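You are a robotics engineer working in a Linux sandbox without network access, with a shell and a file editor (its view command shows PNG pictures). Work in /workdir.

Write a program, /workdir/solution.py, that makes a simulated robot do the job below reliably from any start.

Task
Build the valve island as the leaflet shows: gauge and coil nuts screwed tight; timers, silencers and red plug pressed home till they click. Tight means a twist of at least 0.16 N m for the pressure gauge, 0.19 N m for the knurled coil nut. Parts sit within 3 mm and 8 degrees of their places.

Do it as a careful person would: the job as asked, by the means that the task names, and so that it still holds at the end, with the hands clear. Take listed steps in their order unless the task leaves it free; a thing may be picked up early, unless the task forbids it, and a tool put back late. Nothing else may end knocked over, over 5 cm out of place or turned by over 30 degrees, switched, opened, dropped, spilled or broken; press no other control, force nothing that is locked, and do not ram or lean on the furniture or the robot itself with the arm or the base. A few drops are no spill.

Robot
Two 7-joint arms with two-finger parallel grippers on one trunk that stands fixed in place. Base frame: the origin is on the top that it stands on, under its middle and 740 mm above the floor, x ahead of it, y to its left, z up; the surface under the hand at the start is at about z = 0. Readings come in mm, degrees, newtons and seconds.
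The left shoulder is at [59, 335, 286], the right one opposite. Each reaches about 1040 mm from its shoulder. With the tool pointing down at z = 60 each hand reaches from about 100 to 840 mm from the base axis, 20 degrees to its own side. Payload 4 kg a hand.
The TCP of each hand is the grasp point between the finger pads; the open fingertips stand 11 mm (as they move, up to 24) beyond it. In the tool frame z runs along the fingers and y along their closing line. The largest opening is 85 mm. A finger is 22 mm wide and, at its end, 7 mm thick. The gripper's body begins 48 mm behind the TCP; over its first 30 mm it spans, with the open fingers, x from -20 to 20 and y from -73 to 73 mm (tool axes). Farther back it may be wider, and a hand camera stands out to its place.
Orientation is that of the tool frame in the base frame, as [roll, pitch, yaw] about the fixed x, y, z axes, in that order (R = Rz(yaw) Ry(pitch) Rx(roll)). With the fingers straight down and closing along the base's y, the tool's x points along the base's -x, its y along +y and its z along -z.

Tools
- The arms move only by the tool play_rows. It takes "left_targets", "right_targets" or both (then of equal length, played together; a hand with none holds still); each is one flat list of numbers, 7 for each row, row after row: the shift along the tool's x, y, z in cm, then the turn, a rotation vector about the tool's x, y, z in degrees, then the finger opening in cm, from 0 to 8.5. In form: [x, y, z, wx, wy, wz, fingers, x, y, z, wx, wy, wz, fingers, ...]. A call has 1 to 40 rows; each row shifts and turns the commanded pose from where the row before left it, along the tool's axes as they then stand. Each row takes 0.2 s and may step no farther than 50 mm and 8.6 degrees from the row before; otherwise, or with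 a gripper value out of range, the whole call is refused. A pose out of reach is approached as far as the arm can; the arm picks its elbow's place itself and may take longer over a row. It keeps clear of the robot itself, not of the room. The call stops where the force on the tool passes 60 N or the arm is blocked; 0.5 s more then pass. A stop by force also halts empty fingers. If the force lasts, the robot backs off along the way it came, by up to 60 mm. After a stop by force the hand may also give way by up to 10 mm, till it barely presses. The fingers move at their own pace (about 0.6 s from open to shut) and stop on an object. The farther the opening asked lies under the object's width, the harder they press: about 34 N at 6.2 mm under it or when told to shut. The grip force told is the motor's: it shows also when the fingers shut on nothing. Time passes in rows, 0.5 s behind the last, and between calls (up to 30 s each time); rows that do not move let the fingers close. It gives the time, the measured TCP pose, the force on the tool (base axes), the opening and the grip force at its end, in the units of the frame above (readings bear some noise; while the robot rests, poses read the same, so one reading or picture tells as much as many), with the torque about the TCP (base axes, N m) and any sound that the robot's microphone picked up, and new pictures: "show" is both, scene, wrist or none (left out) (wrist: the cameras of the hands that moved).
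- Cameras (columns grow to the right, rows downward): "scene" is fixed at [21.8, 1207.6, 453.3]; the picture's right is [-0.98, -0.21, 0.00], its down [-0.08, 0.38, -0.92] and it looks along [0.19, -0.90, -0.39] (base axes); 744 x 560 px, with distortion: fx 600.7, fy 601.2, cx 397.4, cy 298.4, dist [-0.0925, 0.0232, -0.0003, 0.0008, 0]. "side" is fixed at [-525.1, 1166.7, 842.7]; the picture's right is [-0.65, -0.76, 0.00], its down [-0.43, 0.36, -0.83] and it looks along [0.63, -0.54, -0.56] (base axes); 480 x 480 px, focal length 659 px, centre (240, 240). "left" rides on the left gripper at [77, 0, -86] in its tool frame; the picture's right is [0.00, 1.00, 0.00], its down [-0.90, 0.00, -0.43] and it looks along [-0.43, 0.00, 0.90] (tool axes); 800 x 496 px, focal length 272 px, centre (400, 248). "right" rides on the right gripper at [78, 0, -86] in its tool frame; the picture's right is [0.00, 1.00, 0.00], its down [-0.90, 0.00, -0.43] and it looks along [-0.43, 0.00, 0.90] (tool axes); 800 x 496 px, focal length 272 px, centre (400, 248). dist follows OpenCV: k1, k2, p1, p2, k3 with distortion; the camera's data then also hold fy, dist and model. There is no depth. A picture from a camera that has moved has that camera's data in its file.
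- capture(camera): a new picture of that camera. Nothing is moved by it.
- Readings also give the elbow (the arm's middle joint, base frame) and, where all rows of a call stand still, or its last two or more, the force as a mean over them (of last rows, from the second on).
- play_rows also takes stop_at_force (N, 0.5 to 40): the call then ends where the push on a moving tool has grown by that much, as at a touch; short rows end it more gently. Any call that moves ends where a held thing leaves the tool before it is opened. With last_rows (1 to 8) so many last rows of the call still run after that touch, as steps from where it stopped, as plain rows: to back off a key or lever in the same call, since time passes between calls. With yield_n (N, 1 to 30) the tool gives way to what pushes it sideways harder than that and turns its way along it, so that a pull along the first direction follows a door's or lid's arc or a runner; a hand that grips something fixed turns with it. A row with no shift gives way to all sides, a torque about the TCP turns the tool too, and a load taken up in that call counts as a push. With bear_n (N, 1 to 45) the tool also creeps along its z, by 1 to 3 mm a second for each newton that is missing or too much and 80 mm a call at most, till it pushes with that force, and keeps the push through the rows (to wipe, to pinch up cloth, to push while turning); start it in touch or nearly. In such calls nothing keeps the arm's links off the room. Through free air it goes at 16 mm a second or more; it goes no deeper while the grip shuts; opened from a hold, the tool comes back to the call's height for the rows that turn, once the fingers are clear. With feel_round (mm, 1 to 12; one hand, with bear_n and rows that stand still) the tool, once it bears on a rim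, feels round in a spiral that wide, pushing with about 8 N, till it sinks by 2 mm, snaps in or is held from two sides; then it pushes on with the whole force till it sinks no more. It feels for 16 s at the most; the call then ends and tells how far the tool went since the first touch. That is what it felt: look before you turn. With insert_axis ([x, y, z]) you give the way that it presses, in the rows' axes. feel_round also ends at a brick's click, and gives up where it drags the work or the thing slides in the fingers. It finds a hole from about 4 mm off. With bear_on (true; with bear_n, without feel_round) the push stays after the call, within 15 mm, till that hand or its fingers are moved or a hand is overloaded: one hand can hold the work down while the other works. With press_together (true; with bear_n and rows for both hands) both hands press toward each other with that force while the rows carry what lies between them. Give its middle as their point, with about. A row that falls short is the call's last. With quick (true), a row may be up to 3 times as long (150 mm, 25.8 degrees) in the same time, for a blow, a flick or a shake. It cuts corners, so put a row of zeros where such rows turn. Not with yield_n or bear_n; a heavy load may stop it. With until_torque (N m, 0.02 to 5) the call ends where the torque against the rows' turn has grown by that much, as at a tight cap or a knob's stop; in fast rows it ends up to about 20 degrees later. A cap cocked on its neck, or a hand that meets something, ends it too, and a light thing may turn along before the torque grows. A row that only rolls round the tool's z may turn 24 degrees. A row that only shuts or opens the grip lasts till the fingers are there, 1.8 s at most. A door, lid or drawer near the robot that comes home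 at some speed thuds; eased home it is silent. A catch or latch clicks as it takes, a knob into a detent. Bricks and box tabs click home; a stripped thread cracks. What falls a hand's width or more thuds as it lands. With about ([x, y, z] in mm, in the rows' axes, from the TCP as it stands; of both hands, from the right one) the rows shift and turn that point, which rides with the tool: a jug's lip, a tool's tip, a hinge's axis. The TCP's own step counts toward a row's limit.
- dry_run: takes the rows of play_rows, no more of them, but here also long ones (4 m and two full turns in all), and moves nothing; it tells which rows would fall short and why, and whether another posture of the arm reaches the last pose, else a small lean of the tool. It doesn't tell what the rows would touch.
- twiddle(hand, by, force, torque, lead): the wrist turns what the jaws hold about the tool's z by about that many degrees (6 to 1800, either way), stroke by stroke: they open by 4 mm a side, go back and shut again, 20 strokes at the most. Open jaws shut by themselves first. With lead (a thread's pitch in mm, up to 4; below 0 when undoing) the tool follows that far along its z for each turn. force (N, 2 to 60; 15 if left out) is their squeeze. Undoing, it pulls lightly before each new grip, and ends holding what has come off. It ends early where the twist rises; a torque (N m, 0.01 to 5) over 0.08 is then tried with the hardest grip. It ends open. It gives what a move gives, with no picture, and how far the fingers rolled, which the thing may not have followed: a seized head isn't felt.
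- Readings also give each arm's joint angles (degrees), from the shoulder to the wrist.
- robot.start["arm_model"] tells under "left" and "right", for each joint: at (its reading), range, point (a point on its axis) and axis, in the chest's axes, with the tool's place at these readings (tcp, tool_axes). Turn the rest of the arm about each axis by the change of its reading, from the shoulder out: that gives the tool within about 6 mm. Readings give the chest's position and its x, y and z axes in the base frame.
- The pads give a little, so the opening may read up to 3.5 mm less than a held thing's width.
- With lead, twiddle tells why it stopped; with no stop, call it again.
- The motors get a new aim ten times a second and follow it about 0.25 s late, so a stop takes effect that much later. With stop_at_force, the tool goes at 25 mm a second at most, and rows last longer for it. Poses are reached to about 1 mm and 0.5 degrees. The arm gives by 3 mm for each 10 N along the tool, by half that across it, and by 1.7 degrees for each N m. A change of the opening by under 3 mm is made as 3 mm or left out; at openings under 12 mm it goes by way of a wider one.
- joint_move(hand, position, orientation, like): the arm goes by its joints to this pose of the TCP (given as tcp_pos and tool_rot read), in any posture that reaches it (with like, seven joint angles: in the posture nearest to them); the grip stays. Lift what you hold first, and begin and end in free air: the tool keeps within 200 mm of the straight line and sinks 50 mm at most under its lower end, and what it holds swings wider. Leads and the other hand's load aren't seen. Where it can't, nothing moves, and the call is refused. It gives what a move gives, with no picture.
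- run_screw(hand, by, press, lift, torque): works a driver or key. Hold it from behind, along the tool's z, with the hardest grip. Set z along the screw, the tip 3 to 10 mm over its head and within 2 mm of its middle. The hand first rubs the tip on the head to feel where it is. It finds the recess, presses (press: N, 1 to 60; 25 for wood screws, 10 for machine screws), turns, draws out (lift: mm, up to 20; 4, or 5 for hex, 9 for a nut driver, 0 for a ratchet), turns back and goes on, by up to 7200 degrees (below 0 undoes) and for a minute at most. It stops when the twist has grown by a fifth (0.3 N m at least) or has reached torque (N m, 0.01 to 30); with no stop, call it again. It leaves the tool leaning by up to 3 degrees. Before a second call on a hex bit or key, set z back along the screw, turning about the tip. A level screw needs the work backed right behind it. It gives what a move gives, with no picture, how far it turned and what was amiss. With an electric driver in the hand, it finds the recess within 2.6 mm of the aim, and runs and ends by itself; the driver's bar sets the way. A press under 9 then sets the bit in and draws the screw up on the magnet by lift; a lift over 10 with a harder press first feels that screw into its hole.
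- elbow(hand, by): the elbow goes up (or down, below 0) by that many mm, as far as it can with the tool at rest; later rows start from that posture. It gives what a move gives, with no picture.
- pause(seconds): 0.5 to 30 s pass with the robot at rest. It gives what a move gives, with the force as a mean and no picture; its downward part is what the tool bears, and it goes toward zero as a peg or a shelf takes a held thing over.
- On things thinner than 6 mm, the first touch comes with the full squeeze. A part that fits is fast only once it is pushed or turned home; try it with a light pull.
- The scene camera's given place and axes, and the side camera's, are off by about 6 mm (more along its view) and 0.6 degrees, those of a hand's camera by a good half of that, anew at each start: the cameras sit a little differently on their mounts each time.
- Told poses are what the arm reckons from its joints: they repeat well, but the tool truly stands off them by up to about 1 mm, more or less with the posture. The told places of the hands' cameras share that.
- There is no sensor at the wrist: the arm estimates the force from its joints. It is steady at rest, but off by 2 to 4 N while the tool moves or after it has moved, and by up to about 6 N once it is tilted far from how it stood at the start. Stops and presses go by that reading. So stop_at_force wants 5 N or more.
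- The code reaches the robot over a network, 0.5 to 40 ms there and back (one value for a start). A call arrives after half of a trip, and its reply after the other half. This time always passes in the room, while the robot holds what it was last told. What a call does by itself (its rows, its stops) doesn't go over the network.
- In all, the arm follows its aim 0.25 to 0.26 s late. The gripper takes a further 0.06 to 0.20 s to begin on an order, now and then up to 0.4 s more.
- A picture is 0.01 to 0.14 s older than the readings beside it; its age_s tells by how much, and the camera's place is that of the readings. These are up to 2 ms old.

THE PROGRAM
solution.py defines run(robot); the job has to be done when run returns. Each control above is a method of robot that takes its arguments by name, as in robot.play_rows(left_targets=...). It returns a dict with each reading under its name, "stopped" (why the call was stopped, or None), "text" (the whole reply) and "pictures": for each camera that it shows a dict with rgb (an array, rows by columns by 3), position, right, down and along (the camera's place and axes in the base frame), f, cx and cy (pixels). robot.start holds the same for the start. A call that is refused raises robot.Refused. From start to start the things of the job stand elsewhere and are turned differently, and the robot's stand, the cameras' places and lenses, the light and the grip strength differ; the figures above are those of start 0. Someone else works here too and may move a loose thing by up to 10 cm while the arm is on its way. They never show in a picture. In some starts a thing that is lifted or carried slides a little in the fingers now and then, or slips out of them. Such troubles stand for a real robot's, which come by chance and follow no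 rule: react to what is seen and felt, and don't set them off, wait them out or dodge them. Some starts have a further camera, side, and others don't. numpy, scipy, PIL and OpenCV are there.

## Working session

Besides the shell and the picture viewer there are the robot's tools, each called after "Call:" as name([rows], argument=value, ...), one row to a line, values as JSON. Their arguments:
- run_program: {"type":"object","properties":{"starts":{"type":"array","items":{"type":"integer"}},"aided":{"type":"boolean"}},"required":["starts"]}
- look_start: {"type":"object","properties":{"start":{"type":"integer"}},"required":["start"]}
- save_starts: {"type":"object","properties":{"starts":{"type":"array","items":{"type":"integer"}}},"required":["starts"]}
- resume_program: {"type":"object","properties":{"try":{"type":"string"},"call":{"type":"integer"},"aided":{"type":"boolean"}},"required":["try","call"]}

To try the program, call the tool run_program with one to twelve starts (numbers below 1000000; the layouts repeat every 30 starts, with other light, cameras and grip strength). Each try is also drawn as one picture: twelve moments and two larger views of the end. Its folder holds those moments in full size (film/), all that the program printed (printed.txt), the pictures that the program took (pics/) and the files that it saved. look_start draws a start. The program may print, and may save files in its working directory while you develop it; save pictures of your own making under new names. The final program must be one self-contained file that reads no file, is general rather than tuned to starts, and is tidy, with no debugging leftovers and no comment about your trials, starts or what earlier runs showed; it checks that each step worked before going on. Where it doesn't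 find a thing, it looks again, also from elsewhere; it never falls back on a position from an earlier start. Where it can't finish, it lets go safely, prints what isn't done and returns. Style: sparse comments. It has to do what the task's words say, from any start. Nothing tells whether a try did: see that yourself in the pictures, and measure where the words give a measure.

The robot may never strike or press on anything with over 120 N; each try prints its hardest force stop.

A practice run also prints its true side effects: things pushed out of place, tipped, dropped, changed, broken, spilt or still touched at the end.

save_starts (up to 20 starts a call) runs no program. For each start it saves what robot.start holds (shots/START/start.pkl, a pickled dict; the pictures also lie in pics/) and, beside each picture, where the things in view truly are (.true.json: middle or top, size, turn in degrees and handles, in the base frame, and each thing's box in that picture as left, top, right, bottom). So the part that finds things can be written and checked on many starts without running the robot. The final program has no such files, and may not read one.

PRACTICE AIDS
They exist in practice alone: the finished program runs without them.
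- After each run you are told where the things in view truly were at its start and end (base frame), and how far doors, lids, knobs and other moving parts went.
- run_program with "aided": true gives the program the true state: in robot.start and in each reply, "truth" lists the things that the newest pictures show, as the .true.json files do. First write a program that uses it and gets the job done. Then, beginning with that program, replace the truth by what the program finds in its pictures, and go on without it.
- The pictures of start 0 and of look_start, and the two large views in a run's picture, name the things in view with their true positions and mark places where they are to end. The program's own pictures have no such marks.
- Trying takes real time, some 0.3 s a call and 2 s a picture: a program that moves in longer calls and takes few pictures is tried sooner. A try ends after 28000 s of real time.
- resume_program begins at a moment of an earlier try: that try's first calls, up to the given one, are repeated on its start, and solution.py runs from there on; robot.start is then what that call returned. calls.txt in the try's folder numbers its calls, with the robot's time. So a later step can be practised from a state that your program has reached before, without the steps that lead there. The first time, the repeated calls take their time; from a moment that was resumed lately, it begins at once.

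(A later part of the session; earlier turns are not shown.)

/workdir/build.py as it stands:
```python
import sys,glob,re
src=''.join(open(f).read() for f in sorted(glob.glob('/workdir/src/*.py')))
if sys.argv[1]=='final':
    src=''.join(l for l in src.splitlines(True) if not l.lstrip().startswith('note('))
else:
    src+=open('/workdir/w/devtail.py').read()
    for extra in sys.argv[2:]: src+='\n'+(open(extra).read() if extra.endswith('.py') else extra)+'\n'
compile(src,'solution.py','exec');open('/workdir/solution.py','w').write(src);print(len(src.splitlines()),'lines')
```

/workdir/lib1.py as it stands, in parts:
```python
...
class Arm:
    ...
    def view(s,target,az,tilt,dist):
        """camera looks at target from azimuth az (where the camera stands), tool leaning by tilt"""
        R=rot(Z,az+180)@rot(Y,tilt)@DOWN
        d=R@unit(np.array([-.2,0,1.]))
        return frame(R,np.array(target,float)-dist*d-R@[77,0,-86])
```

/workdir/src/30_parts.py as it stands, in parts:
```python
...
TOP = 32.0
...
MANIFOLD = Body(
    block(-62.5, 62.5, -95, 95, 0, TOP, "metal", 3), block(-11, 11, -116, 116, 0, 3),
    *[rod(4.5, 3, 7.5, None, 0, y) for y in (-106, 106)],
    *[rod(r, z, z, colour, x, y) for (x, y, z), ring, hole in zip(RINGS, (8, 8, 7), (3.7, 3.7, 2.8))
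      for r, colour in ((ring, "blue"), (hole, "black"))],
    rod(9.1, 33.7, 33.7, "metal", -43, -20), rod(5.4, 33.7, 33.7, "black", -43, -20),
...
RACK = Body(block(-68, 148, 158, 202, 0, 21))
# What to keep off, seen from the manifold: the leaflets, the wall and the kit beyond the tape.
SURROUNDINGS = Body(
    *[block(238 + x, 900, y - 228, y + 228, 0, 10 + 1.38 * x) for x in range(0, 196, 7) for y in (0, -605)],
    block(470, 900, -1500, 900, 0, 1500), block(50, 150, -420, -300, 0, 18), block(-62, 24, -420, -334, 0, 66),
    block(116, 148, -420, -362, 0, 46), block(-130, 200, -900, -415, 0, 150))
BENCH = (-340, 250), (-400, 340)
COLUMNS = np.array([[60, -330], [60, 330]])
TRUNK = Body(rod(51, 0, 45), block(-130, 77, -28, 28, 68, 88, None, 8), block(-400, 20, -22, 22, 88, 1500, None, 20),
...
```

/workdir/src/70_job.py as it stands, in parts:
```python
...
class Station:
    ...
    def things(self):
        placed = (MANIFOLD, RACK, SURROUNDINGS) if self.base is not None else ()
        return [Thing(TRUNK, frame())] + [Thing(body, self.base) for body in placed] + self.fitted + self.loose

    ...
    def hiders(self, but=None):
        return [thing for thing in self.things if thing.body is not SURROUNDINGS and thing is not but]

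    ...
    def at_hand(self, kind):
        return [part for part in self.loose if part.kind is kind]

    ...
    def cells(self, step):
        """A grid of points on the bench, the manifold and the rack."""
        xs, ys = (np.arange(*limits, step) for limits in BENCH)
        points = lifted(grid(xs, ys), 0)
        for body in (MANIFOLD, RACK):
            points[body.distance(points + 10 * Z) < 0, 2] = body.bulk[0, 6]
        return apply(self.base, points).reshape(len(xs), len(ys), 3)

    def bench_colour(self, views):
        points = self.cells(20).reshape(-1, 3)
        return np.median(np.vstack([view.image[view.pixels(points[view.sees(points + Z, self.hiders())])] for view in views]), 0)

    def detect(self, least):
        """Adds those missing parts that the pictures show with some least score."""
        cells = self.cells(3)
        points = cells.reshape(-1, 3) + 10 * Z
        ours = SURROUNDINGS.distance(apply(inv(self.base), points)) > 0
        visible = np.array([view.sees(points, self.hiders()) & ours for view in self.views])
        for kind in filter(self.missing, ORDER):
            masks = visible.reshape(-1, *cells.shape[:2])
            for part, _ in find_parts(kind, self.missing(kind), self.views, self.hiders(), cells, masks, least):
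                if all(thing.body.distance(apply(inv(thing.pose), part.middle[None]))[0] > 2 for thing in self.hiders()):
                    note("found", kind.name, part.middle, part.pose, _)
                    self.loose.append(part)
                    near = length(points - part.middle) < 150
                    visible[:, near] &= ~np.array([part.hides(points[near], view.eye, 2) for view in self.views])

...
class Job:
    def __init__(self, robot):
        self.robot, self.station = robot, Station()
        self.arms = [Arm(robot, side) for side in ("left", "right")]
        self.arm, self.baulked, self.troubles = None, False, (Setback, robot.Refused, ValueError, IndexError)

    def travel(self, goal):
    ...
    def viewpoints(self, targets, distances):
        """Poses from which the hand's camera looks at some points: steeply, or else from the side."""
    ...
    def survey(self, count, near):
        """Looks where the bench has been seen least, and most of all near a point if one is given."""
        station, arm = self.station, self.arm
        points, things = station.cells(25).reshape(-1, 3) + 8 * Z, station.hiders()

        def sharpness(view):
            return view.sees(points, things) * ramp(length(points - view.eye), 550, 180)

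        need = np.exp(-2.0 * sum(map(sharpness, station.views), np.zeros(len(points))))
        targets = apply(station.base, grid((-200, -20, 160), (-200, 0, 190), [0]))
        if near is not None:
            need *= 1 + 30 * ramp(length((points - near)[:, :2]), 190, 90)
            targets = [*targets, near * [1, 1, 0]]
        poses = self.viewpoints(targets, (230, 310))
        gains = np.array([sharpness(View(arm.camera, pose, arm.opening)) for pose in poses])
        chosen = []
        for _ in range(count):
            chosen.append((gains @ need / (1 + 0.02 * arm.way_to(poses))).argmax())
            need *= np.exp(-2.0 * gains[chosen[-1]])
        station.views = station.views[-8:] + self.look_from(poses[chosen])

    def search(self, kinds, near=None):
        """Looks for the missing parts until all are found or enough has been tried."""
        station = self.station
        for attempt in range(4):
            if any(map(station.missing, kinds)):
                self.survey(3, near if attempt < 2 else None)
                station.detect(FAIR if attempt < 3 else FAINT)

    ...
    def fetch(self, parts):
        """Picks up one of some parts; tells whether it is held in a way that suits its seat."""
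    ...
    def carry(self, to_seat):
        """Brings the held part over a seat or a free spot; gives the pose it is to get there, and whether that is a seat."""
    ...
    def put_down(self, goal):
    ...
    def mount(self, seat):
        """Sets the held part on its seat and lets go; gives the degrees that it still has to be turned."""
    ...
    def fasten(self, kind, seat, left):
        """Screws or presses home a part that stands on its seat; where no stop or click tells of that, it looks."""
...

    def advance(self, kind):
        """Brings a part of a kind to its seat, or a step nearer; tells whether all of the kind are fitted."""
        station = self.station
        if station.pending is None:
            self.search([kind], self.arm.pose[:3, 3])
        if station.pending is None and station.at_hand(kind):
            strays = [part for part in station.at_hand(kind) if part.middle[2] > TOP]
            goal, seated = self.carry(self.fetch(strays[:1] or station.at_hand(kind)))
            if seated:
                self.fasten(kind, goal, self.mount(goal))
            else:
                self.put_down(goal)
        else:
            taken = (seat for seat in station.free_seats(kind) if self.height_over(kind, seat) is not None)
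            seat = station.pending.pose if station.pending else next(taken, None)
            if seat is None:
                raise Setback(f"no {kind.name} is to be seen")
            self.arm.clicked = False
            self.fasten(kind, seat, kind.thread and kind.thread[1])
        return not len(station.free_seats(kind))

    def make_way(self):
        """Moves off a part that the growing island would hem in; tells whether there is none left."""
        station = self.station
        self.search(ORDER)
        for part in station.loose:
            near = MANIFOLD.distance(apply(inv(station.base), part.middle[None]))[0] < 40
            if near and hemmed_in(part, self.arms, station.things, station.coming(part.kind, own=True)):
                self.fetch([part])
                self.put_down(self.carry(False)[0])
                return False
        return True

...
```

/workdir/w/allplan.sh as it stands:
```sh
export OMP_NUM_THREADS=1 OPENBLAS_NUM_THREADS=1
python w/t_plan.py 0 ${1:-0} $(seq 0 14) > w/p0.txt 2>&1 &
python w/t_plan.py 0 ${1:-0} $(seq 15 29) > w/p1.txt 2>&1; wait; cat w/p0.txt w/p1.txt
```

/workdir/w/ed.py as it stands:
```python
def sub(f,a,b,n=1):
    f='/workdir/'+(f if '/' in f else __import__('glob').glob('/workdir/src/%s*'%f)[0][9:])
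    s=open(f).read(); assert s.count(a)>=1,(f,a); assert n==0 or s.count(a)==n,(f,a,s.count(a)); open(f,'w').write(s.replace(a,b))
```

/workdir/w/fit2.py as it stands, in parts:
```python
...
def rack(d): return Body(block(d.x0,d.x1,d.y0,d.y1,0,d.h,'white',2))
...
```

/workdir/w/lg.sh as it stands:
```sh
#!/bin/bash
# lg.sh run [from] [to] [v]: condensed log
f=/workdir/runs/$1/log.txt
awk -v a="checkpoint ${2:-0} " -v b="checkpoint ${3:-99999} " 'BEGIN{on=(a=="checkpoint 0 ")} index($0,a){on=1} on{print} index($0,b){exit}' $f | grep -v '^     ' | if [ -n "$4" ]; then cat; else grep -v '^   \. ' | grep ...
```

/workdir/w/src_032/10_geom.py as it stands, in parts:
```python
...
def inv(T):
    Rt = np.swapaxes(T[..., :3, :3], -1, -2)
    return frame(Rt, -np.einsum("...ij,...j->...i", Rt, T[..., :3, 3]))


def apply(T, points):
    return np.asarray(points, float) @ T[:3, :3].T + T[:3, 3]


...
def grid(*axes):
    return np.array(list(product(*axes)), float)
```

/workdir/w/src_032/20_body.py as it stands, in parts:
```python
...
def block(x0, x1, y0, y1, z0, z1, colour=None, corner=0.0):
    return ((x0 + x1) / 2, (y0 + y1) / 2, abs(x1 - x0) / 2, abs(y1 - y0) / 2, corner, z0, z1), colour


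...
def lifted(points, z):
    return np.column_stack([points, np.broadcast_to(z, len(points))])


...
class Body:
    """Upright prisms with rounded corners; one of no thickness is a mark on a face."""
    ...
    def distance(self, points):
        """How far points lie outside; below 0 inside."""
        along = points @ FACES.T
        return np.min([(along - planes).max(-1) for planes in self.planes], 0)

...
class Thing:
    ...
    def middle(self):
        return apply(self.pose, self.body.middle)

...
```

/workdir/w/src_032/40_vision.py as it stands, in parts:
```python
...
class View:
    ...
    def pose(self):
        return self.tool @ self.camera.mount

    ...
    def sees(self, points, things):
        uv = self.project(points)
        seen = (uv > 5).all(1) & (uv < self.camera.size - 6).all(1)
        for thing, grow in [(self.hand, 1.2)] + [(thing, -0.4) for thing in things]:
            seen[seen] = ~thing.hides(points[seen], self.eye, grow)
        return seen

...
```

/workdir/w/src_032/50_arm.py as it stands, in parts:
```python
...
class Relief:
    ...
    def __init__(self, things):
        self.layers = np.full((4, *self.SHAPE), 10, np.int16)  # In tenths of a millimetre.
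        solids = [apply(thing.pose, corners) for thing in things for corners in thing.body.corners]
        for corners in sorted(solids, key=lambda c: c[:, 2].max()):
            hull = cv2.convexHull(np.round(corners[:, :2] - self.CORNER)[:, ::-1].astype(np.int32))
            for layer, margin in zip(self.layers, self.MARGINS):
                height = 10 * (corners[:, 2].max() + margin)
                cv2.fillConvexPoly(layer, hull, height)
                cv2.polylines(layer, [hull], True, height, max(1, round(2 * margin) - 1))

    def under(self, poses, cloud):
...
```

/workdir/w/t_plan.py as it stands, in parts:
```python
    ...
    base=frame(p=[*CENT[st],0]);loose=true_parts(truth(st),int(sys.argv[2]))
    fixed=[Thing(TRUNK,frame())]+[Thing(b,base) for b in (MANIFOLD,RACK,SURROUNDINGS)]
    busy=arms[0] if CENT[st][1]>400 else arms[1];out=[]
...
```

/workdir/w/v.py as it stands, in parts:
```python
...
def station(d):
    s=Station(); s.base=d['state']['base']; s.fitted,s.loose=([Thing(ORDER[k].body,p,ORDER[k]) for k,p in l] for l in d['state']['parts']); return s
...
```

```bash
cd /workdir; cat > w/e8.py <<'EOF'
exec(open('w/ed.py').read())
sub('30','''# What to keep off, seen from the manifold: the leaflets, the wall and the kit beyond the tape.
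SURROUNDINGS = Body(
    *[block(238 + x, 900, y - 228, y + 228, 0, 10 + 1.38 * x) for x in range(0, 196, 7) for y in (0, -605)],
    block(470, 900, -1500, 900, 0, 1500), block(50, 150, -420, -300, 0, 18), block(-62, 24, -420, -334, 0, 66),
    block(116, 148, -420, -362, 0, 46), block(-130, 200, -900, -415, 0, 150))
BENCH = (-340, 250), (-400, 340)
''','''# What to keep off, seen from the manifold: the leaflets, the wall and the kit beyond the tape.
LEAFLETS = Body(*[block(256 + x, 900, y - 210, y + 210, 0, 10 + 1.38 * x) for x in range(0, 196, 7) for y in (0, -605)])
SURROUNDINGS = Body(block(470, 900, -1500, 900, 0, 1500), block(50, 150, -420, -300, 0, 18), block(-62, 24, -420, -334, 0, 66),
                    block(116, 148, -420, -362, 0, 46), block(-130, 200, -900, -415, 0, 150))
BENCH = (-340, 400), (-400, 340)
''')
sub('50','''        solids = [apply(thing.pose, corners) for thing in things for corners in thing.body.corners]
        for corners in sorted(solids, key=lambda c: c[:, 2].max()):
            hull = cv2.convexHull(np.round(corners[:, :2] - self.CORNER)[:, ::-1].astype(np.int32))
            for layer, margin in zip(self.layers, self.MARGINS):
                height = 10 * (corners[:, 2].max() + margin)
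                cv2.fillConvexPoly(layer, hull, height)
                cv2.polylines(layer, [hull], True, height, max(1, round(2 * margin) - 1))
''','''        solids = [(apply(thing.pose, corners), 18 * (thing.body is LEAFLETS)) for thing in things for corners in thing.body.corners]
        for corners, doubt in sorted(solids, key=lambda solid: solid[0][:, 2].max()):
            hull = cv2.convexHull(np.round(corners[:, :2] - self.CORNER)[:, ::-1].astype(np.int32))
            for layer, margin in zip(self.layers, self.MARGINS):
                height = 10 * (corners[:, 2].max() + margin)
                cv2.fillConvexPoly(layer, hull, height)
                cv2.polylines(layer, [hull], True, height, max(1, round(2 * (margin + doubt * (margin > 1))) - 1))
''')
sub('70','''        placed = (MANIFOLD, RACK, SURROUNDINGS) if''','''        placed = (MANIFOLD, RACK, LEAFLETS, SURROUNDINGS) if''')
sub('70','''if thing.body is not SURROUNDINGS and thing is not but]''','''if thing.body not in (LEAFLETS, SURROUNDINGS) and thing is not but]''')
sub('70','''        """A grid of points on the bench, the manifold and the rack."""
        xs, ys = (np.arange(*limits, step) for limits in BENCH)
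        points = lifted(grid(xs, ys), 0)
        for body in (MANIFOLD, RACK):
            points[body.distance(points + 10 * Z) < 0, 2] = body.bulk[0, 6]
        return apply(self.base, points).reshape(len(xs), len(ys), 3)

    def bench_colour(self, views):
        points = self.cells(20).reshape(-1, 3)
''','''        """A grid of points on the bench, the manifold and the rack, and which of them a part can be taken from."""
        xs, ys = (np.arange(*limits, step) for limits in BENCH)
        points = lifted(grid(xs, ys), 0)
        ours = np.all([body.distance(points + 8 * Z) > 0 for body in (LEAFLETS, SURROUNDINGS)], 0)
        for body in (MANIFOLD, RACK):
            points[body.distance(points + 10 * Z) < 0, 2] = body.bulk[0, 6]
        return apply(self.base, points).reshape(len(xs), len(ys), 3), ours.reshape(len(xs), len(ys))

    def bench_colour(self, views):
        cells, ours = self.cells(20)
        points = cells[ours]
''')
sub('70','''        cells = self.cells(3)
        points = cells.reshape(-1, 3) + 10 * Z
        ours = SURROUNDINGS.distance(apply(inv(self.base), points)) > 0
        visible = np.array([view.sees(points, self.hiders()) & ours for view in self.views])
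''','''        cells, ours = self.cells(3)
        points = cells.reshape(-1, 3) + 10 * Z
        visible = np.array([view.sees(points, self.hiders()) & ours.ravel() for view in self.views])
''')
sub('70','''        points, things = station.cells(25).reshape(-1, 3) + 8 * Z, station.hiders()
''','''        cells, ours = station.cells(25)
        points, things = cells[ours] + 8 * Z, station.hiders()
''')
sub('70','''            targets = [*targets, near * [1, 1, 0]]
        poses = self.viewpoints(targets, (230, 310))
''','''            targets = np.vstack([targets, near * [1, 1, 0]])
        poses = self.viewpoints(targets + self.chance.uniform(-45, 45, targets.shape) * [1, 1, 0], (230, 310))
''')
sub('70','''        self.arm, self.baulked, self.troubles = None, False, (Setback, robot.Refused, ValueError, IndexError)
''','''        self.arm, self.last_place, self.baulked = None, None, False
        self.chance, self.troubles = np.random.default_rng(0), (Setback, robot.Refused, ValueError, IndexError)
''')
sub('70','''            self.search([kind], self.arm.pose[:3, 3])
        if station.pending is None and station.at_hand(kind):
            strays = [part for part in station.at_hand(kind) if part.middle[2] > TOP]
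            goal, seated = self.carry(self.fetch(strays[:1] or station.at_hand(kind)))
            if seated:
                self.fasten(kind, goal, self.mount(goal))
            else:
                self.put_down(goal)
        else:''','''            self.search([kind])
        if station.pending is None and station.at_hand(kind):
            strays = [part for part in station.at_hand(kind) if part.middle[2] > TOP]
            self.handle(strays[:1] or station.at_hand(kind), to_seat=True)
        else:''')
sub('70','''    def advance(self, kind):''','''    def handle(self, parts, to_seat):
        """Takes one of some parts, and fits it or puts it down again."""
        try:
            goal, seated = self.carry(self.fetch(parts) and to_seat)
            if seated:
                self.fasten(parts[0].kind, goal, self.mount(goal))
            else:
                self.put_down(goal)
        finally:
            self.last_place = self.arm.pose[:3, 3]

    def advance(self, kind):''')
sub('70','''                self.fetch([part])
                self.put_down(self.carry(False)[0])
                return False''','''                self.handle([part], to_seat=False)
                return False''')
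sub('70','''    def search(self, kinds, near=None):
        """Looks for the missing parts until all are found or enough has been tried."""''','''    def search(self, kinds):
        """Looks for the missing parts, first where the hand last worked, until all are found or enough has been tried."""''')
sub('70','''self.survey(3, near if attempt < 2 else None)''','''self.survey(3, self.last_place if attempt < 2 else None)''')
sub('w/t_plan.py','(MANIFOLD,RACK,SURROUNDINGS)','(MANIFOLD,RACK,LEAFLETS,SURROUNDINGS)')
EOF
python w/e8.py; python build.py dev "MAXFAIL=8" "RESUME=('032_start47',243)"; timeout 570 bash w/allplan.sh
```

```text
1751 lines
0 16 | l0/5| l2/6 l11/9 l^0/0 l0/11| l0/10 l0/10 l0/11| l3/20 l13/18 l^8/4 l0/9| l^0/0 l2/11 l^0/0 l2/13| l^2/0 l2/13 29s
1 16  early red plug r102| r^1/0 r15/8| r0/6 r0/6 r0/9| r0/10 r0/10 r0/10| r0/5 r0/6 r0/15| r14/13 r*0/0 r5/8| r5/10 21s
2 16 | l0/3| l0/6 l0/6 l3/19| l0/10 l0/10 l1/10| l0/5 l1/5 l*2/2 l0/7| l*0/0 l5/7 l^3/0 l5/10| l13/9 16s
3 16 | r1/2| r1/6 r4/6 r*5/0 r0/9| r0/10 r0/10 r1/10| r0/6 r3/14 r15/7| r3/13 r*1/0 r5/7| l^24/8 r5/10 45s
4 16 | r3/2| r0/6 r0/6 r13/9| r0/10 r1/10 r5/10| r0/6 r0/5 r4/14| r*11/2 r5/10 r^7/0 l13/18| r*0/1 r9/22 41s
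5 16 | r1/3| r0/6 r0/6 r2/14| r0/10 r0/10 r0/10| r0/5 r0/5 r1/7| l14/17 l^14/8 r5/7| r3/17 11s
6 16 | r0/2| r0/6 r4/6 r*11/2 r0/9| r0/10 r0/10 r0/10| r0/5 r2/5 r6/7| r*3/0 r9/5 r^4/0 l14/18| r*2/0 r9/22 36s
7 16 | l^1/0 l6/8| l0/6 l0/6 l2/19| l4/10 l4/12 l8/13| l1/5 l0/14 l0/15| l9/8 l*0/0 l2/13| l^1/0 l5/9 21s
8 16 | r1/3| r1/6 r1/6 r0/14| r0/10 r0/10 r0/10| r0/5 r0/5 r*3/0 r0/7| r^0/0 r5/7 r^4/0 r5/10| l*8/8 r5/10 31s
9 16 | l3/3| l0/6 l0/6 l5/11| l0/10 l0/10 l5/10| l0/12 l8/20 l*6/5 l0/7| l15/4 l^17/0 l2/13| l*0/0 l5/9 18s
10 16 | l0/3| l0/6 l3/6 l*3/0 l0/9| l0/10 l0/10 l3/12| l1/5 l1/5 l4/16| l6/13 l^6/0 l5/10| l*0/0 l5/9 14s
11 16 | l0/3| l2/6 l3/6 l4/19| l0/10 l3/10 l3/10| l0/5 l2/13 l*8/0 l0/7| l6/8 l*0/0 l2/13| l^7/0 l5/9 22s
12 16 | l*5/7 l7/8| l0/6 l0/9 l*2/2 l0/10| l1/10 l5/12 r22/22| l0/5 l5/8 l4/15| l*17/0 l5/7 l^21/4 l2/13| l*4/0 l2/13 29s
13 16  early silencer r102| r0/2| r0/6 r0/6 l11/22| r0/10 r0/10 r14/10| r0/5 r2/5 r13/7| r5/10 r^11/0 l13/18| r^8/1 r9/22 50s
14 16 | l^0/0 l12/4| l0/6 l0/6 l6/14| l0/10 l6/10 l2/12| l2/13 l2/20 l*16/5 l0/7| l5/8 l10/10| l^10/0 l5/9 18s
15 16 | l0/5| l0/6 l10/9 l*0/0 l0/11| l0/10 l2/12 l9/13| l0/13 l1/14 l^0/0 l0/9| l*2/0 l5/7 l^5/0 l2/13| l8/9 25s
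16 16 | l0/3| l0/6 l0/6 l1/9| l0/10 l4/10 l11/10| l0/5 l2/14 l*5/5 l0/6| l15/11 l*13/0 l2/13| l^0/0 l5/9 21s
17 16 | r^4/3 r11/5| r0/6 r0/6 r10/9| r0/10 r3/10 r11/10| r1/5 r^1/0 r0/6 r^3/0 r0/6| r*0/0 r9/5 l^12/8 l13/18| l*9/8 r9/22 70s
18 16 | l0/3| l0/6 l0/6 l0/9| l0/10 l2/10 l^13/0 l0/10| l0/12 l3/14 r^8/8 l1/6| l*4/0 l5/7 l^5/0 l2/13| l6/9 27s
19 16 | r0/2| r0/6 r0/6 l10/17| r0/10 r0/10 r8/14| r0/5 r0/6 r5/13| r6/14 r^13/0 r5/10| r^3/0 r5/10 19s
20 16 | l0/3| l0/6 l0/6 l0/9| l0/10 l0/10 l0/10| l0/12 l1/14 l^10/4 l0/6| l5/8 l*2/2 l2/13| l2/13 10s
21 16 | l0/3| l0/6 l0/6 l^0/0 l0/9| l1/10 l6/10 l6/10| l0/5 l0/5 l0/15| l2/13 l5/13| l^12/5 l7/9 20s
22 16 | r0/2| r0/6 r1/6 r9/9| r0/10 r0/10 r0/10| r0/5 r0/5 r0/14| l10/19 l^12/8 r5/8| l^13/8 r5/10 16s
23 16 | r1/2| r0/6 l8/16 r*3/0 r0/9| r0/10 r0/10 r1/10| r0/5 r0/5 r1/14| r8/13 r^19/0 r5/7| r^11/0 r5/10 46s
24 16 | l1/3| l0/6 l0/6 l3/9| l0/10 l2/12 l14/10| l0/5 l3/5 l5/15| l15/11 l*0/0 l2/13| l5/12 26s
25 16 | r6/5| r0/6 r0/6 r1/9| r0/10 r0/10 r5/14| r0/5 r8/6 r*0/0 r0/7| r*10/2 r5/7 r^4/0 r5/10| r5/17 29s
26 16 | l0/3| l1/6 l3/6 l3/14| l0/10 l0/10 l0/10| l0/5 l0/12 l*2/2 l0/7| l*0/0 l5/7 l^5/0 l5/10| l*3/0 l5/9 18s
27 16 | l0/3| l0/6 l*2/4 l0/9 l^4/2 l0/11| l1/10 l2/12 l6/12| l0/5 l1/7 l0/15| l*0/0 l2/11 l*0/0 l2/12| l^15/0 l5/9 14s
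28 16 | r^0/0 r10/6| r0/6 r^0/0 r0/6 r^4/4 r0/9| r0/10 r0/10 r2/10| r0/6 r2/5 r14/7| r15/14 r^16/1 l13/18| l^8/8 r9/22 53s
29 16 | l4/3| l0/6 l0/10 l5/8| l0/10 l0/10 l5/10| l0/5 l2/5 l*2/2 l0/7| l*5/5 l5/7 l^3/0 l2/13| l*0/0 l5/9 20s
```

Call:
resume_program(try="032_start47", call=243, aided=true)

```text
start 47: the program ran to its end; ended at 1286 s after 315 calls; force stops 0; side effects: none; picture: runs/033_start47/film.png
truly, at the start (base frame, mm): black solenoid coil middle [311.0, 307.0, 18.0], turned 9.0 degrees; black solenoid coil middle [402.0, 218.0, 18.0], turned -101.0 degrees; black solenoid coil middle [246.0, 15.0, 18.0], turned 126.0 degrees; bronze silencer middle [117.0, 138.0, 8.0], turned -157.0 degrees; bronze silencer middle [124.0, 440.0, 8.0], turned 177.0 degrees; red blanking plug middle [279.0, 435.0, 7.0], turned 100.0 degrees; pressure gauge middle [174.0, 446.0, 20.0], turned 180.0 degrees; knurled coil nut middle [407.0, 12.0, 7.0], turned -25.0 degrees; yellow cycle timer middle [292.0, 136.0, 15.0], turned 132.0 degrees; knurled coil nut middle [281.0, -65.0, 7.0], turned -81.0 degrees; yellow cycle timer middle [236.0, 328.0, 15.0], turned -1.0 degrees; knurled coil nut middle [288.0, 200.0, 7.0], turned 139.0 degrees; yellow cycle timer middle [193.0, -48.0, 15.0], turned 15.0 degrees; brass thumb nut middle [342.0, -100.0, 7.0], turned -180.0 degrees; brass anvil middle [281.0, -115.0, 8.0], turned -90.0 degrees; datum ball middle [342.0, -162.0, 22.0], turned -180.0 degrees
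truly, at the end (base frame, mm): black solenoid coil middle [236.0, 271.0, 50.0], turned -89.0 degrees; black solenoid coil middle [236.0, 215.0, 50.0], turned -90.0 degrees; black solenoid coil middle [236.0, 159.0, 50.0], turned -90.0 degrees; bronze silencer middle [167.0, 142.0, 46.0], turned -136.0 degrees; bronze silencer middle [167.0, 288.0, 46.0], turned -21.0 degrees; red blanking plug middle [167.0, 245.0, 37.0], turned -120.0 degrees; pressure gauge middle [167.0, 195.0, 45.0], turned -130.0 degrees; knurled coil nut middle [252.0, 271.0, 75.0], turned -47.0 degrees; yellow cycle timer middle [220.0, 159.0, 67.0], turned 90.0 degrees; knurled coil nut middle [252.0, 159.0, 75.0], turned -169.0 degrees; yellow cycle timer middle [220.0, 271.0, 67.0], turned 90.0 degrees; knurled coil nut middle [252.0, 215.0, 75.0], turned -115.0 degrees; yellow cycle timer middle [220.0, 215.0, 67.0], turned 90.0 degrees; small green gauge cup middle [342.0, -546.0, 38.0], turned -90.0 degrees; clamp sleeve middle [264.0, -580.0, 30.0], turned -90.0 degrees; leaflet middle [564.0, -390.0, 133.0], turned -90.0 degrees
Trying again: the silencer slipped out of the fingers.
```

```bash
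cd /workdir; W=200 bash w/lg.sh 033_start47 | grep -v 'stroke\|^local\|rests' | cut -c1-170 | head -120; python build.py dev "MAXFAIL=8" "RESUME=('032_start30',239)"
```

```text
== checkpoint 243 fitted 6 cpu 0
pick right coil nut [361.82,168.96,7.09] cost 147.75 <[367.4, 159.2, 27.5] z[-0.35, 0.61, -0.71] x[-0.36, 0.61, 0.7]> [36.0,57.0,93.0,67.0,50.0,-138.0] None 25 10
confirm coil nut [-0.34,0.38,-0.07] 0.13 0.42
put False <[291.2, 21.5, 11.4] z[-0.87, 0.5, 0.0] x[0.0, -0.0, 1.0]> cost 141.43 <[302.6, 14.9, 23.0] z[-0.61, 0.35, -0.71] x[0.61, -0.35, -0.71]> [29.0,56.0,97.0,43.0,63
   truth in hand [-0.6,-0.29,0.04] -125.00 91
in hand [-0.17,-0.1,-0.42] [-0.01,-0.27,-0.01] [12.77,12.03,4.7,3.59,10.78,5.17] 
== checkpoint 259 fitted 6 cpu 14
pick right coil nut [285.32,24.98,12.0] cost 37.63 <[267.2, 35.3, 27.4] z[0.62, -0.35, -0.71] x[0.61, -0.35, 0.71]> [88.0,54.0,101.0,-47.0,60.0,155.0] None 25 10
confirm coil nut [0.84,0.31,-0.01] 2.17 0.30
put True <[251.9, 271.0, 67.5] z[-0.0, -0.0, 1.0] x[1.0, 0.0, 0.0]> cost 30.17 <[266.1, 267.2, 95.3] z[-0.68, 0.18, -0.71] x[0.68, -0.18, -0.71]> [52.0,69.0,44.0,41.0,89.
   truth in hand [0.83,-0.22,0.1] -19.00 2
in hand [0.45,-0.0,0.37] [-0.1,0.45,0.1] [9.63,7.19,2.35,2.26,7.54,3.22] 
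enter [-0.18,-0.25,-2.09] 
let go at 6.99 False
== checkpoint 311 fitted 7 cpu 15
pick right timer [192.59,-47.32,15.26] cost 8.14 <[192.6, -47.2, 30.9] z[-0.0, -0.01, -1.0] x[-0.26, 0.97, -0.01]> [65.0,32.0,131.0,-0.0,17.0,-40.0] None 27 10
confirm timer [-0.23,0.38,-0.31] 0.33 0.52
put True <[219.9, 215.0, 51.5] z[-0.0, -0.0, 1.0] x[1.0, 0.0, 0.0]> cost 6.18 <[219.8, 214.9, 82.1] z[0.0, 0.0, -1.0] x[-1.0, -0.0, -0.0]> [74.0,47.0,77.0,-0.0,55.0,-106.
   truth in hand [0.61,-0.13,-8.04] 90.00 1
in hand [-0.53,-0.03,10.17] [-0.22,-0.02,0.04] [0.96,2.37,0.41,0.74,2.04,9.55] SLID
put False <[335.0, 200.1, -0.5] z[0.0, 0.0, 1.0] x[1.0, 0.0, 0.0]> cost 46.00 <[334.3, 200.2, 40.3] z[-0.0, -0.0, -1.0] x[-1.0, -0.0, 0.0]> [63.0,54.0,71.0,-0.0,55.0,-117
   truth in hand [0.34,0.41,1.13] 90.00 1
in hand [-0.37,-0.05,0.37] [0.03,-1.36,-0.04] [16.34,16.7,16.02,11.35,12.71,10.6] 
== checkpoint 329 fitted 7 cpu 21
pick right timer [335.35,200.63,15.16] cost 6.13 <[335.4, 200.6, 30.8] z[-0.0, -0.0, -1.0] x[-1.0, -0.0, 0.0]> [63.0,55.0,71.0,0.0,54.0,-118.0] None 27 10
confirm timer [-0.57,0.13,-0.26] 179.63 0.52
put True <[219.9, 215.0, 51.5] z[-0.0, -0.0, 1.0] x[1.0, 0.0, 0.0]> cost 6.00 <[220.2, 214.9, 82.8] z[0.0, 0.0, -1.0] x[-1.0, -0.0, -0.0]> [74.0,47.0,77.0,-0.0,55.0,-106.
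   truth in hand [0.39,0.5,-0.24] 90.00 1
in hand [1.0,-0.15,0.1] [-0.2,0.49,0.01] [15.59,15.12,1.93,1.24,11.31,10.0] 
enter [-0.33,0.28,0.05] 
let go at 0.85 True
== checkpoint 346 fitted 8 cpu 22
pick right timer [235.9,327.88,15.28] cost 61.58 <[236.1, 338.0, 42.2] z[0.0, 0.14, -0.99] x[0.02, 0.99, 0.14]> [74.0,61.0,56.0,2.0,56.0,-16.0] None 27 5
confirm timer [0.2,0.82,0.09] 179.53 0.24
put False <[384.9, 250.1, -0.5] z[0.0, 0.0, 1.0] x[0.0, 1.0, 0.0]> cost 47.09 <[384.9, 260.7, 41.5] z[0.0, 0.13, -0.99] x[-0.0, 0.99, 0.13]> [59.0,60.0,59.0,5.0,55.0,-33.
   truth in hand [0.1,-0.12,-0.65] 0.00 1
in hand [0.15,-0.06,0.33] [0.03,0.04,-0.07] [10.7,10.65,1.41,7.75,9.96,8.44] 
== checkpoint 361 fitted 8 cpu 38
pick right timer [385.28,251.11,15.2] cost 7.08 <[385.3, 251.1, 30.8] z[-0.0, -0.0, -1.0] x[-0.0, 1.0, -0.0]> [61.0,64.0,50.0,-0.0,66.0,-29.0] None 27 10
confirm timer [0.22,-0.16,-0.27] 0.65 0.26
put True <[219.9, 271.0, 51.5] z[-0.0, -0.0, 1.0] x[1.0, 0.0, 0.0]> cost 6.95 <[219.8, 270.9, 82.2] z[0.0, 0.0, -1.0] x[-1.0, -0.0, -0.0]> [75.0,54.0,63.0,-0.0,63.0,-105.
   truth in hand [0.55,0.5,-0.47] 90.00 1
in hand [0.88,-0.15,0.11] [-0.12,0.19,-0.08] [15.07,14.79,1.19,1.52,10.6,8.86] 
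enter [-0.84,-0.11,0.57] 
let go at 0.66 True
== checkpoint 378 fitted 9 cpu 39
pick right timer [291.84,136.42,15.29] cost 63.32 <[300.9, 126.4, 40.9] z[0.0, 0.0, -1.0] x[-0.67, 0.74, 0.0]> [62.0,46.0,91.0,0.0,43.0,-70.0] None 27 5
confirm timer [-0.26,-0.04,-0.15] 0.72 0.45
put False <[335.0, 150.1, -0.5] z[0.0, 0.0, 1.0] x[0.87, 0.5, 0.0]> cost 46.95 <[341.9, 137.9, 40.4] z[0.0, 0.01, -1.0] x[-0.5, 0.87, 0.01]> [59.0,48.0,85.0,0.0,46.0,-61.
   truth in hand [0.97,-0.47,0.14] 120.00 1
in hand [-0.21,-0.09,0.46] [-0.21,-0.16,0.06] [21.25,21.32,20.92,16.55,17.84,14.67] 
== checkpoint 393 fitted 9 cpu 51
pick right timer [335.02,150.62,15.24] cost 7.87 <[335.0, 150.7, 30.9] z[0.0, -0.0, -1.0] x[0.87, 0.5, 0.0]> [60.0,50.0,83.0,-0.0,47.0,31.0] None 27 10
confirm timer [0.48,-0.11,-0.31] 0.96 0.50
put True <[220.0, 159.0, 51.4] z[-0.0, -0.0, 1.0] x[1.0, 0.0, 0.0]> cost 7.10 <[220.1, 158.9, 82.1] z[0.0, 0.0, -1.0] x[1.0, 0.0, 0.0]> [72.0,42.0,90.0,0.0,48.0,72.0]
   truth in hand [0.04,0.1,0.12] 89.00 1
in hand [1.06,-0.05,0.21] [-0.26,0.35,0.2] [12.91,12.34,1.56,1.36,10.85,9.04] 
enter [0.72,-0.34,-0.15] 
let go at 0.15 True
== checkpoint 410 fitted 10 cpu 52
pick right silencer [117.07,138.2,7.77] cost 55.41 <[107.1, 134.0, 27.2] z[0.01, 0.0, -1.0] x[0.92, 0.39, 0.01]> [84.0,43.0,102.0,-1.0,35.0,62.0] None 15.40 10
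confirm silencer [0.99,0.41,-0.08] 0.18 0.38
put False <[322.7, 296.2, 7.3] z[0.5, -0.87, 0.0] x[-0.0, 0.0, 1.0]> cost 54.24 <[340.4, 265.6, 27.8] z[-0.0, -0.0, -1.0] x[-0.5, 0.87, 0.0]> [65.0,63.0,53.0,0.0,64.0,-55
   truth in hand [0.51,-1.08,0.5] 30.00 90
in hand [0.28,-0.16,0.29] [-0.0,0.63,-0.03] [14.02,13.52,5.15,4.2,11.65,9.87] 
== checkpoint 425 fitted 10 cpu 57
pick right silencer [335.07,275.22,7.76] cost 15.27 <[347.1, 254.4, 23.9] z[-0.43, 0.75, -0.49] x[-0.24, 0.43, 0.87]> [40.0,67.0,82.0,82.0,60.0,-144.0] None 15.40 10
confirm silencer [-2.07,-3.67,0.01] 0.12 0.44
put True <[167.0, 141.9, 20.7] z[-0.0, -0.0, 1.0] x[1.0, 0.0, 0.0]> cost 5.24 <[151.2, 137.7, 69.3] z[0.48, 0.13, -0.87] x[-0.84, -0.22, -0.5]> [98.0,40.0,109.0,-52.0,39.
   truth in hand [0.25,0.29,-0.15] -137.00 0
in hand [0.18,-0.42,0.36] [0.02,0.33,-0.01] [12.31,8.34,5.51,5.14,9.85,7.24] 
enter [0.36,0.09,-8.39] 
let go at -1.22 True
== checkpoint 442 fitted 11 cpu 58
pick left silencer [124.46,438.83,7.83] cost 113.68 <[124.7, 444.6, 26.7] z[-0.02, -0.5, -0.87] x[0.03, 0.87, -0.5]> [75.0,40.0,139.0,-12.0,32.0,-1.0] None 49 5
  guesses [0.2,0.2,0.51,0.19,0.52,0.51,0.16,0.27,0.51,0.22,0.51,0.52]
calibrated <[209.8, 215.2, -0.0] z[-0.0, -0.0, 1.0] x[1.0, 0.0, 0.0]> 0.02 [2.76,3.14,4.24] [-0.27,0.04,0.01] 0.52 [204.97,197.78,178.7]
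confirm silencer [0.42,0.05,0.03] 0.46 0.44
put False <[289.1, -37.1, 7.2] z[0.87, 0.5, 0.0] x[-0.0, -0.0, 1.0]> cost 79.50 <[307.9, -21.0, 27.1] z[-0.0, -0.0, -1.0] x[0.5, -0.87, -0.0]> [-55.0,40.0,110.0,-0.0,30.0
trouble 
!! Trying again: the silencer slipped out of the fingers.
== checkpoint 469 fitted 11 cpu 70
found silencer [428.95,263.78,7.79] <[424.3, 239.9, 7.8] z[0.19, 0.98, -0.0] x[0.0, 0.0, 1.0]> 0.51
pick right silencer [428.95,263.78,7.79] cost 102.83 <[423.8, 264.8, 24.1] z[0.0, 0.0, -1.0] x[-0.98, 0.19, 0.0]> [59.0,71.0,37.0,0.0,73.0,-110.0] None 49 5
confirm silencer [-0.06,-0.27,0.0] 0.54 0.39
put False <[289.1, -37.1, 7.2] z[0.87, 0.5, 0.0] x[-0.0, -0.0, 1.0]> cost 71.50 <[307.9, -21.2, 23.7] z[0.0, 0.0, -1.0] x[-0.5, 0.87, 0.0]> [51.0,38.0,116.0,-0.0,25.0,-69
   truth in hand [0.21,-0.12,-0.38] 120.00 91
in hand [0.42,-0.36,0.47] [0.13,0.01,-0.3] [17.88,17.19,18.12,3.55,14.13,11.79] 
== checkpoint 492 fitted 11 cpu 80
pick left silencer [309.77,-24.56,7.79] cost 48.15 <[328.3, -13.7, 27.6] z[-0.61, -0.36, -0.71] x[-0.61, -0.36, 0.71]> [-27.0,57.0,92.0,-41.0,66.0,152.0] None 15.40 10
confirm silencer [-0.3,1.71,0.07] 0.57 0.56
put True <[166.9, 287.9, 20.8] z[-0.0, -0.0, 1.0] x[1.0, 0.0, 0.0]> cost 18.14 <[177.0, 305.5, 66.9] z[-0.35, -0.61, -0.71] x[0.35, 0.61, -0.71]> [36.0,42.0,138.0,-24.0,4
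   truth in hand [0.17,0.35,-0.05] -22.00 1
in hand [0.22,-0.13,-0.28] [0.12,-0.62,-0.12] [13.44,7.08,8.39,7.42,7.78,8.16] 
enter [0.33,-0.34,-8.34] 
let go at -4.29 True
== checkpoint 510 fitted 12 cpu 83
pick left red plug [278.66,434.01,6.66] cost 108.00 <[276.9, 445.1, 28.6] z[0.02, -0.14, -0.99] x[-0.15, 0.98, -0.14]> [37.0,31.0,141.0,-31.0,14.0,-32.0] None 13 5
confirm red plug [0.15,-0.5,0.01] 1.83 0.40
put False <[418.1, -38.6, 5.9] z[-0.5, 0.87, 0.0] x[0.0, -0.0, 1.0]> cost 79.67 <[414.6, -32.9, 29.4] z[-0.01, 0.03, -1.0] x[0.5, -0.87, -0.03]> [-46.0,47.0,92.0,1.0,43.0
   truth in hand [0.14,-0.36,0.61] 133.00 97
in hand [-0.13,0.3,0.08] [-0.0,0.18,-0.02] [6.4,4.12,4.95,3.89,4.27,6.3] 
== checkpoint 525 fitted 12 cpu 89
pick right red plug [410.52,-25.36,6.51] cost 48.06 <[397.6, -3.1, 24.4] z[0.43, -0.75, -0.51] x[0.25, -0.44, 0.86]> [70.0,71.0,71.0,-42.0,87.0,151.0] None 13.40 10
confirm red plug [-0.77,-2.32,-0.0] 1.00 0.44
put True <[166.9, 244.9, 20.8] z[-0.0, -0.0, 1.0] x[1.0, 0.0, 0.0]> cost 22.14 <[158.4, 230.1, 63.1] z[0.25, 0.43, -0.87] x[-0.43, -0.75, -0.5]> [87.0,41.0,110.0,-82.0,13
   truth in hand [-0.57,-1.68,0.33] -130.00 1
in hand [-0.98,-0.18,2.69] [0.05,0.47,-0.03] [6.14,6.11,1.57,1.85,6.21,5.47] SLID
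enter [0.13,0.83,0.86] 
enter [0.13,0.23,0.66] 
enter [-0.07,0.43,0.66] 
enter [2.26,3.1,-12.18] felt
   truth in hand [-2.25,-3.49,2.07] -129.00 1
in hand [-0.19,0.03,-0.36] [-0.02,0.47,0.01] [4.49,1.4,4.44,3.13,0.58,2.48] 
let go at 6.90 False
height red plug [-0.03,0.01,0.79] 0.08 0.45
1751 lines
```

Call:
resume_program(try="032_start30", call=239, aided=true)

```text
start 30: the program ran to its end; ended at 1179 s after 279 calls; force stops 0; side effects: none; picture: runs/034_start30/film.png
truly, at the start (base frame, mm): black solenoid coil middle [286.0, 396.0, 18.0], turned 81.0 degrees; black solenoid coil middle [414.0, 314.0, 18.0], turned -114.0 degrees; black solenoid coil middle [310.0, 575.0, 18.0], turned -142.0 degrees; bronze silencer middle [127.0, 680.0, 8.0], turned -115.0 degrees; bronze silencer middle [428.0, 603.0, 8.0], turned -15.0 degrees; red blanking plug middle [415.0, 504.0, 7.0], turned 17.0 degrees; pressure gauge middle [376.0, 414.0, 19.0], turned -180.0 degrees; knurled coil nut middle [316.0, 297.0, 7.0], turned -61.0 degrees; yellow cycle timer middle [267.0, 261.0, 15.0], turned 171.0 degrees; knurled coil nut middle [437.0, 243.0, 7.0], turned 24.0 degrees; yellow cycle timer middle [136.0, 229.0, 15.0], turned 105.0 degrees; knurled coil nut middle [90.0, 527.0, 7.0], turned -128.0 degrees; yellow cycle timer middle [208.0, 340.0, 15.0], turned -44.0 degrees; leaflet middle [564.0, 515.0, 133.0], turned -90.0 degrees; large red gauge cup middle [342.0, 66.0, 38.0], turned -90.0 degrees; datum ball middle [342.0, 138.0, 22.0], turned 180.0 degrees
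truly, at the end (base frame, mm): black solenoid coil middle [236.0, 459.0, 50.0], turned -90.0 degrees; black solenoid coil middle [236.0, 515.0, 50.0], turned -90.0 degrees; black solenoid coil middle [236.0, 571.0, 50.0], turned -89.0 degrees; bronze silencer middle [167.0, 442.0, 46.0], turned -72.0 degrees; bronze silencer middle [167.0, 588.0, 46.0], turned 125.0 degrees; red blanking plug middle [167.0, 545.0, 37.0], turned 147.0 degrees; pressure gauge middle [167.0, 495.0, 45.0], turned -165.0 degrees; knurled coil nut middle [252.0, 571.0, 75.0], turned -87.0 degrees; yellow cycle timer middle [220.0, 571.0, 67.0], turned -90.0 degrees; knurled coil nut middle [252.0, 459.0, 75.0], turned -40.0 degrees; yellow cycle timer middle [220.0, 515.0, 67.0], turned 90.0 degrees; knurled coil nut middle [252.0, 515.0, 75.0], turned 132.0 degrees; yellow cycle timer middle [220.0, 459.0, 67.0], turned -90.0 degrees; clamp sleeve middle [264.0, -335.0, 30.0], turned -90.0 degrees; leaflet middle [403.0, -775.0, 133.0], turned -90.0 degrees; blue clamp finger middle [342.0, -329.0, 5.0], turned -90.0 degrees
```

```bash
cd /workdir; W=200 bash w/lg.sh 033_start47 525 9999 v | grep -v 'stroke\|^local\|rests' | cut -c1-190 | tail -32; W=200 bash w/lg.sh 034_start30 | grep -v 'stroke\|^local\|rests' | cut -c1-170 | head -16; for r in runs/03[2-4]_*; do echo $r $(grep -c 'heard: snap' $r/log.txt) $(grep -c 'heard: crack\|heard: thud' $r/log.txt); done
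```

```text
   . 537 t1250 r n6 [157.1,228.9,86.2] e [-1.3,-1.2,-0.9] 0.2 F [0.5,0.5,-1.4] Tz 0.05 w 13.60 q [57,48,-48,109,92,44,78]
view 40 <[157.1, 228.9, 86.2] z[0.25, 0.43, -0.87] x[-0.43, -0.75, -0.5]> [-0.05,-0.07,-0.01] [-0.95,-0.36,0.39]
   truth in hand [-0.57,-1.68,0.33] -130.00 1
in hand [-0.98,-0.18,2.69] [0.05,0.47,-0.03] [6.14,6.11,1.57,1.85,6.21,5.47] SLID
   . 539 t1250 r n1 [157.1,228.7,86.5] e [-1.3,-1.4,-0.6] 0.1 F [0.1,1.3,-3.4] Tz 0.19 w 13.60 q [57,48,-47,109,94,45,76]
   . 540 t1251 r n2 [157.3,228.6,82.6] e [0.2,0.1,0.4] 0.1 F [-0.9,1.6,-1.0] Tz 0.11 w 13.60 q [57,49,-47,109,94,44,75]
   . 541 t1252 r n2 [157.4,228.8,79.1] e [0.3,0.2,0.4] 0.1 F [0.4,0.9,-1.8] Tz 0.16 w 13.60 q [57,49,-47,110,95,44,75]
   . 542 t1254 r n7 [157.1,229.2,77.0] e [0.0,0.6,6.3] 0.4 F [-0.3,1.8,-0.8] Tz 0.06 w 13.60 q [58,49,-46,110,96,44,74] STOP the force on the tool changed by as 
enter [0.13,0.83,0.86] 
   . 543 t1255 r n6 [157.1,228.6,76.8] e [0.1,0.2,6.2] 0.0 F [0.5,1.4,-2.1] Tz 0.01 w 13.60 q [58,49,-46,110,96,44,74] STOP the force on the tool changed by as 
enter [0.13,0.23,0.66] 
   . 544 t1257 r n6 [156.9,228.8,76.8] e [-0.1,0.4,6.2] 0.0 F [-0.8,1.3,-0.9] Tz -0.03 w 13.60 q [58,49,-46,110,96,44,74] STOP the force on the tool changed by as 
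enter [-0.07,0.43,0.66] 
   . 545 t1263 r n3 [159.5,231.4,64.0] e [2.6,2.6,-12.8] 0.8 F [-2.7,2.2,0.5] Tz -0.10 w 13.60 q [58,51,-45,110,98,43,72] the right tool went since the first touch: [2.3, 2.0, -12.8] STOP it
enter [2.26,3.1,-12.18] felt
view 41 <[159.5, 231.4, 64.0] z[0.25, 0.45, -0.86] x[-0.42, -0.75, -0.51]> [-0.02,-0.06,-0.05] [-1.35,-0.63,-0.06]
   truth in hand [-2.25,-3.49,2.07] -129.00 1
in hand [-0.19,0.03,-0.36] [-0.02,0.47,0.01] [4.49,1.4,4.44,3.13,0.58,2.48] 
   . 547 t1265 r n6 [158.4,229.2,70.6] e [1.0,0.8,-0.2] 0.2 F [1.4,4.9,-4.1] Tz -0.19 w 13.60 q [58,50,-45,110,98,44,73]
let go at 6.90 False
   . 548 t1266 r n1 [156.8,229.3,71.0] e [-0.6,0.9,0.2] 0.3 F [-1.9,5.0,-3.0] Tz -0.07 w 19.20 q [58,50,-45,110,98,44,72]
   . 549 t1267 r n2 [157.4,227.8,125.7] e [0.0,-0.6,-0.1] 0.2 F [-1.2,0.4,-2.2] Tz -0.18 w 19.60 q [56,43,-49,108,86,44,83]
view 42 <[157.4, 227.8, 125.7] z[0.25, 0.45, -0.86] x[-0.42, -0.75, -0.52]> [0.01,-0.03,-0.04] [-1.15,-0.2,0.15]
height red plug [-0.03,0.01,0.79] 0.08 0.45
   . 551 t1270 r n11 [167.0,246.0,103.7] e [-0.1,0.5,0.9] 0.1 F [0.5,0.8,-0.7] Tz -0.04 w 0.00 q [56,60,-55,70,48,73,101]
   . 552 t1271 r n4 [166.9,245.1,86.3] e [-0.2,-0.4,-1.5] 0.2 F [-0.7,0.3,-0.9] Tz 0.10 w 0.00 q [56,61,-54,71,48,71,100]
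   . 553 t1272 r n2 [167.0,245.3,81.8] e [-0.1,-0.2,0.0] 0.2 F [-1.7,0.2,-0.4] Tz -0.02 w 0.00 q [56,61,-54,71,48,70,100]
   . 554 t1276 r n16 [167.1,246.9,76.9] e [0.1,1.6,15.3] 0.2 F [-1.0,-6.2,24.7] Tz 0.00 w 0.00 q [56,62,-53,72,49,70,100] heard: snap
   . 555 t1277 r n1 [167.3,246.7,77.2] e [0.2,-0.2,0.3] 0.2 F [-0.8,0.2,0.5] Tz 0.09 w 0.00 q [56,62,-53,71,49,70,100]
   . 556 t1278 r n2 [167.1,247.3,131.5] e [0.0,0.4,-0.4] 0.2 F [-0.4,1.6,-3.5] Tz -0.04 w 0.00 q [56,58,-55,68,46,76,102]
   . 557 t1280 r n1 [167.3,247.5,131.6] e [0.2,0.6,-0.3] 0.2 F [-0.8,1.1,-2.0] Tz 0.06 w 0.00 q [70,48,-19,69,15,66,121]
   . 558 t1286 r n31 [354.2,-500.0,398.5] e [-0.2,0.0,-1.5] 0.5 F [0.6,1.2,-3.6] Tz -0.01 w 0.00 q [8,3,42,87,-2,91,3]
== checkpoint 239 fitted 6 cpu 0
found coil nut [521.11,285.34,7.06] <[521.1, 285.4, 14.1] z[0.0, -0.0, -1.0] x[-1.0, -0.0, -0.0]> 0.30
pick left coil nut [521.11,285.34,7.06] cost 550.95 <[521.1, 270.6, 29.0] z[-0.0, 0.26, -0.97] x[0.0, -0.97, -0.26]> [-17.0,45.0,99.0,22.0,42.0,56.0] None 24 5
confirm coil nut [1.48,1.24,0.07] 0.16 0.34
put False <[385.1, 349.1, 14.5] z[0.0, 0.0, -1.0] x[-1.0, 0.0, -0.0]> cost 188.12 <[392.3, 336.8, 28.4] z[-0.13, 0.23, -0.96] x[0.48, -0.84, -0.26]> [-10.0,38.0,120.0,21.
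   truth in hand [-1.37,1.15,0.38] 140.00 179
in hand [-0.77,0.1,0.15] [0.01,0.54,-0.0] [18.39,4.79,17.11,13.65,6.04,4.9] 
== checkpoint 279 fitted 6 cpu 29
pick left coil nut [385.35,349.1,7.08] cost 148.21 <[382.4, 360.0, 27.5] z[0.18, -0.68, -0.71] x[-0.18, 0.69, -0.7]> [42.0,49.0,124.0,-57.0,48.0,-8.0] None 25 10
confirm coil nut [-0.02,1.23,-0.07] 0.09 0.39
put False <[364.9, 568.1, 12.4] z[-0.5, 0.87, 0.0] x[0.0, -0.0, 1.0]> cost 142.47 <[372.0, 555.7, 23.9] z[-0.35, 0.61, -0.71] x[-0.35, 0.61, 0.71]> [5.0,52.0,111.0,53.0,5
   truth in hand [-0.42,-0.02,-0.47] -151.00 90
in hand [-0.13,-0.07,0.17] [0.0,-0.44,-0.0] [12.94,10.28,10.32,9.16,7.69,7.05] 
== checkpoint 294 fitted 6 cpu 38
pick left coil nut [361.38,574.11,12.02] cost 38.90 <[350.9, 592.1, 27.5] z[0.35, -0.61, -0.71] x[0.35, -0.62, 0.7]> [68.0,55.0,99.0,-38.0,64.0,157.0] None 25 10
confirm coil nut [3.49,2.88,0.02] 3.92 0.27
runs/032_start30 0 0
runs/032_start32 6 0
runs/032_start33 6 1
runs/032_start35 6 0
runs/032_start37 6 0
runs/032_start39 6 0
runs/032_start40 6 0
runs/032_start41 6 0
runs/032_start42 6 0
runs/032_start45 6 0
runs/032_start46 6 0
runs/032_start47 0 0
runs/033_start47 6 0
runs/034_start30 6 0
```

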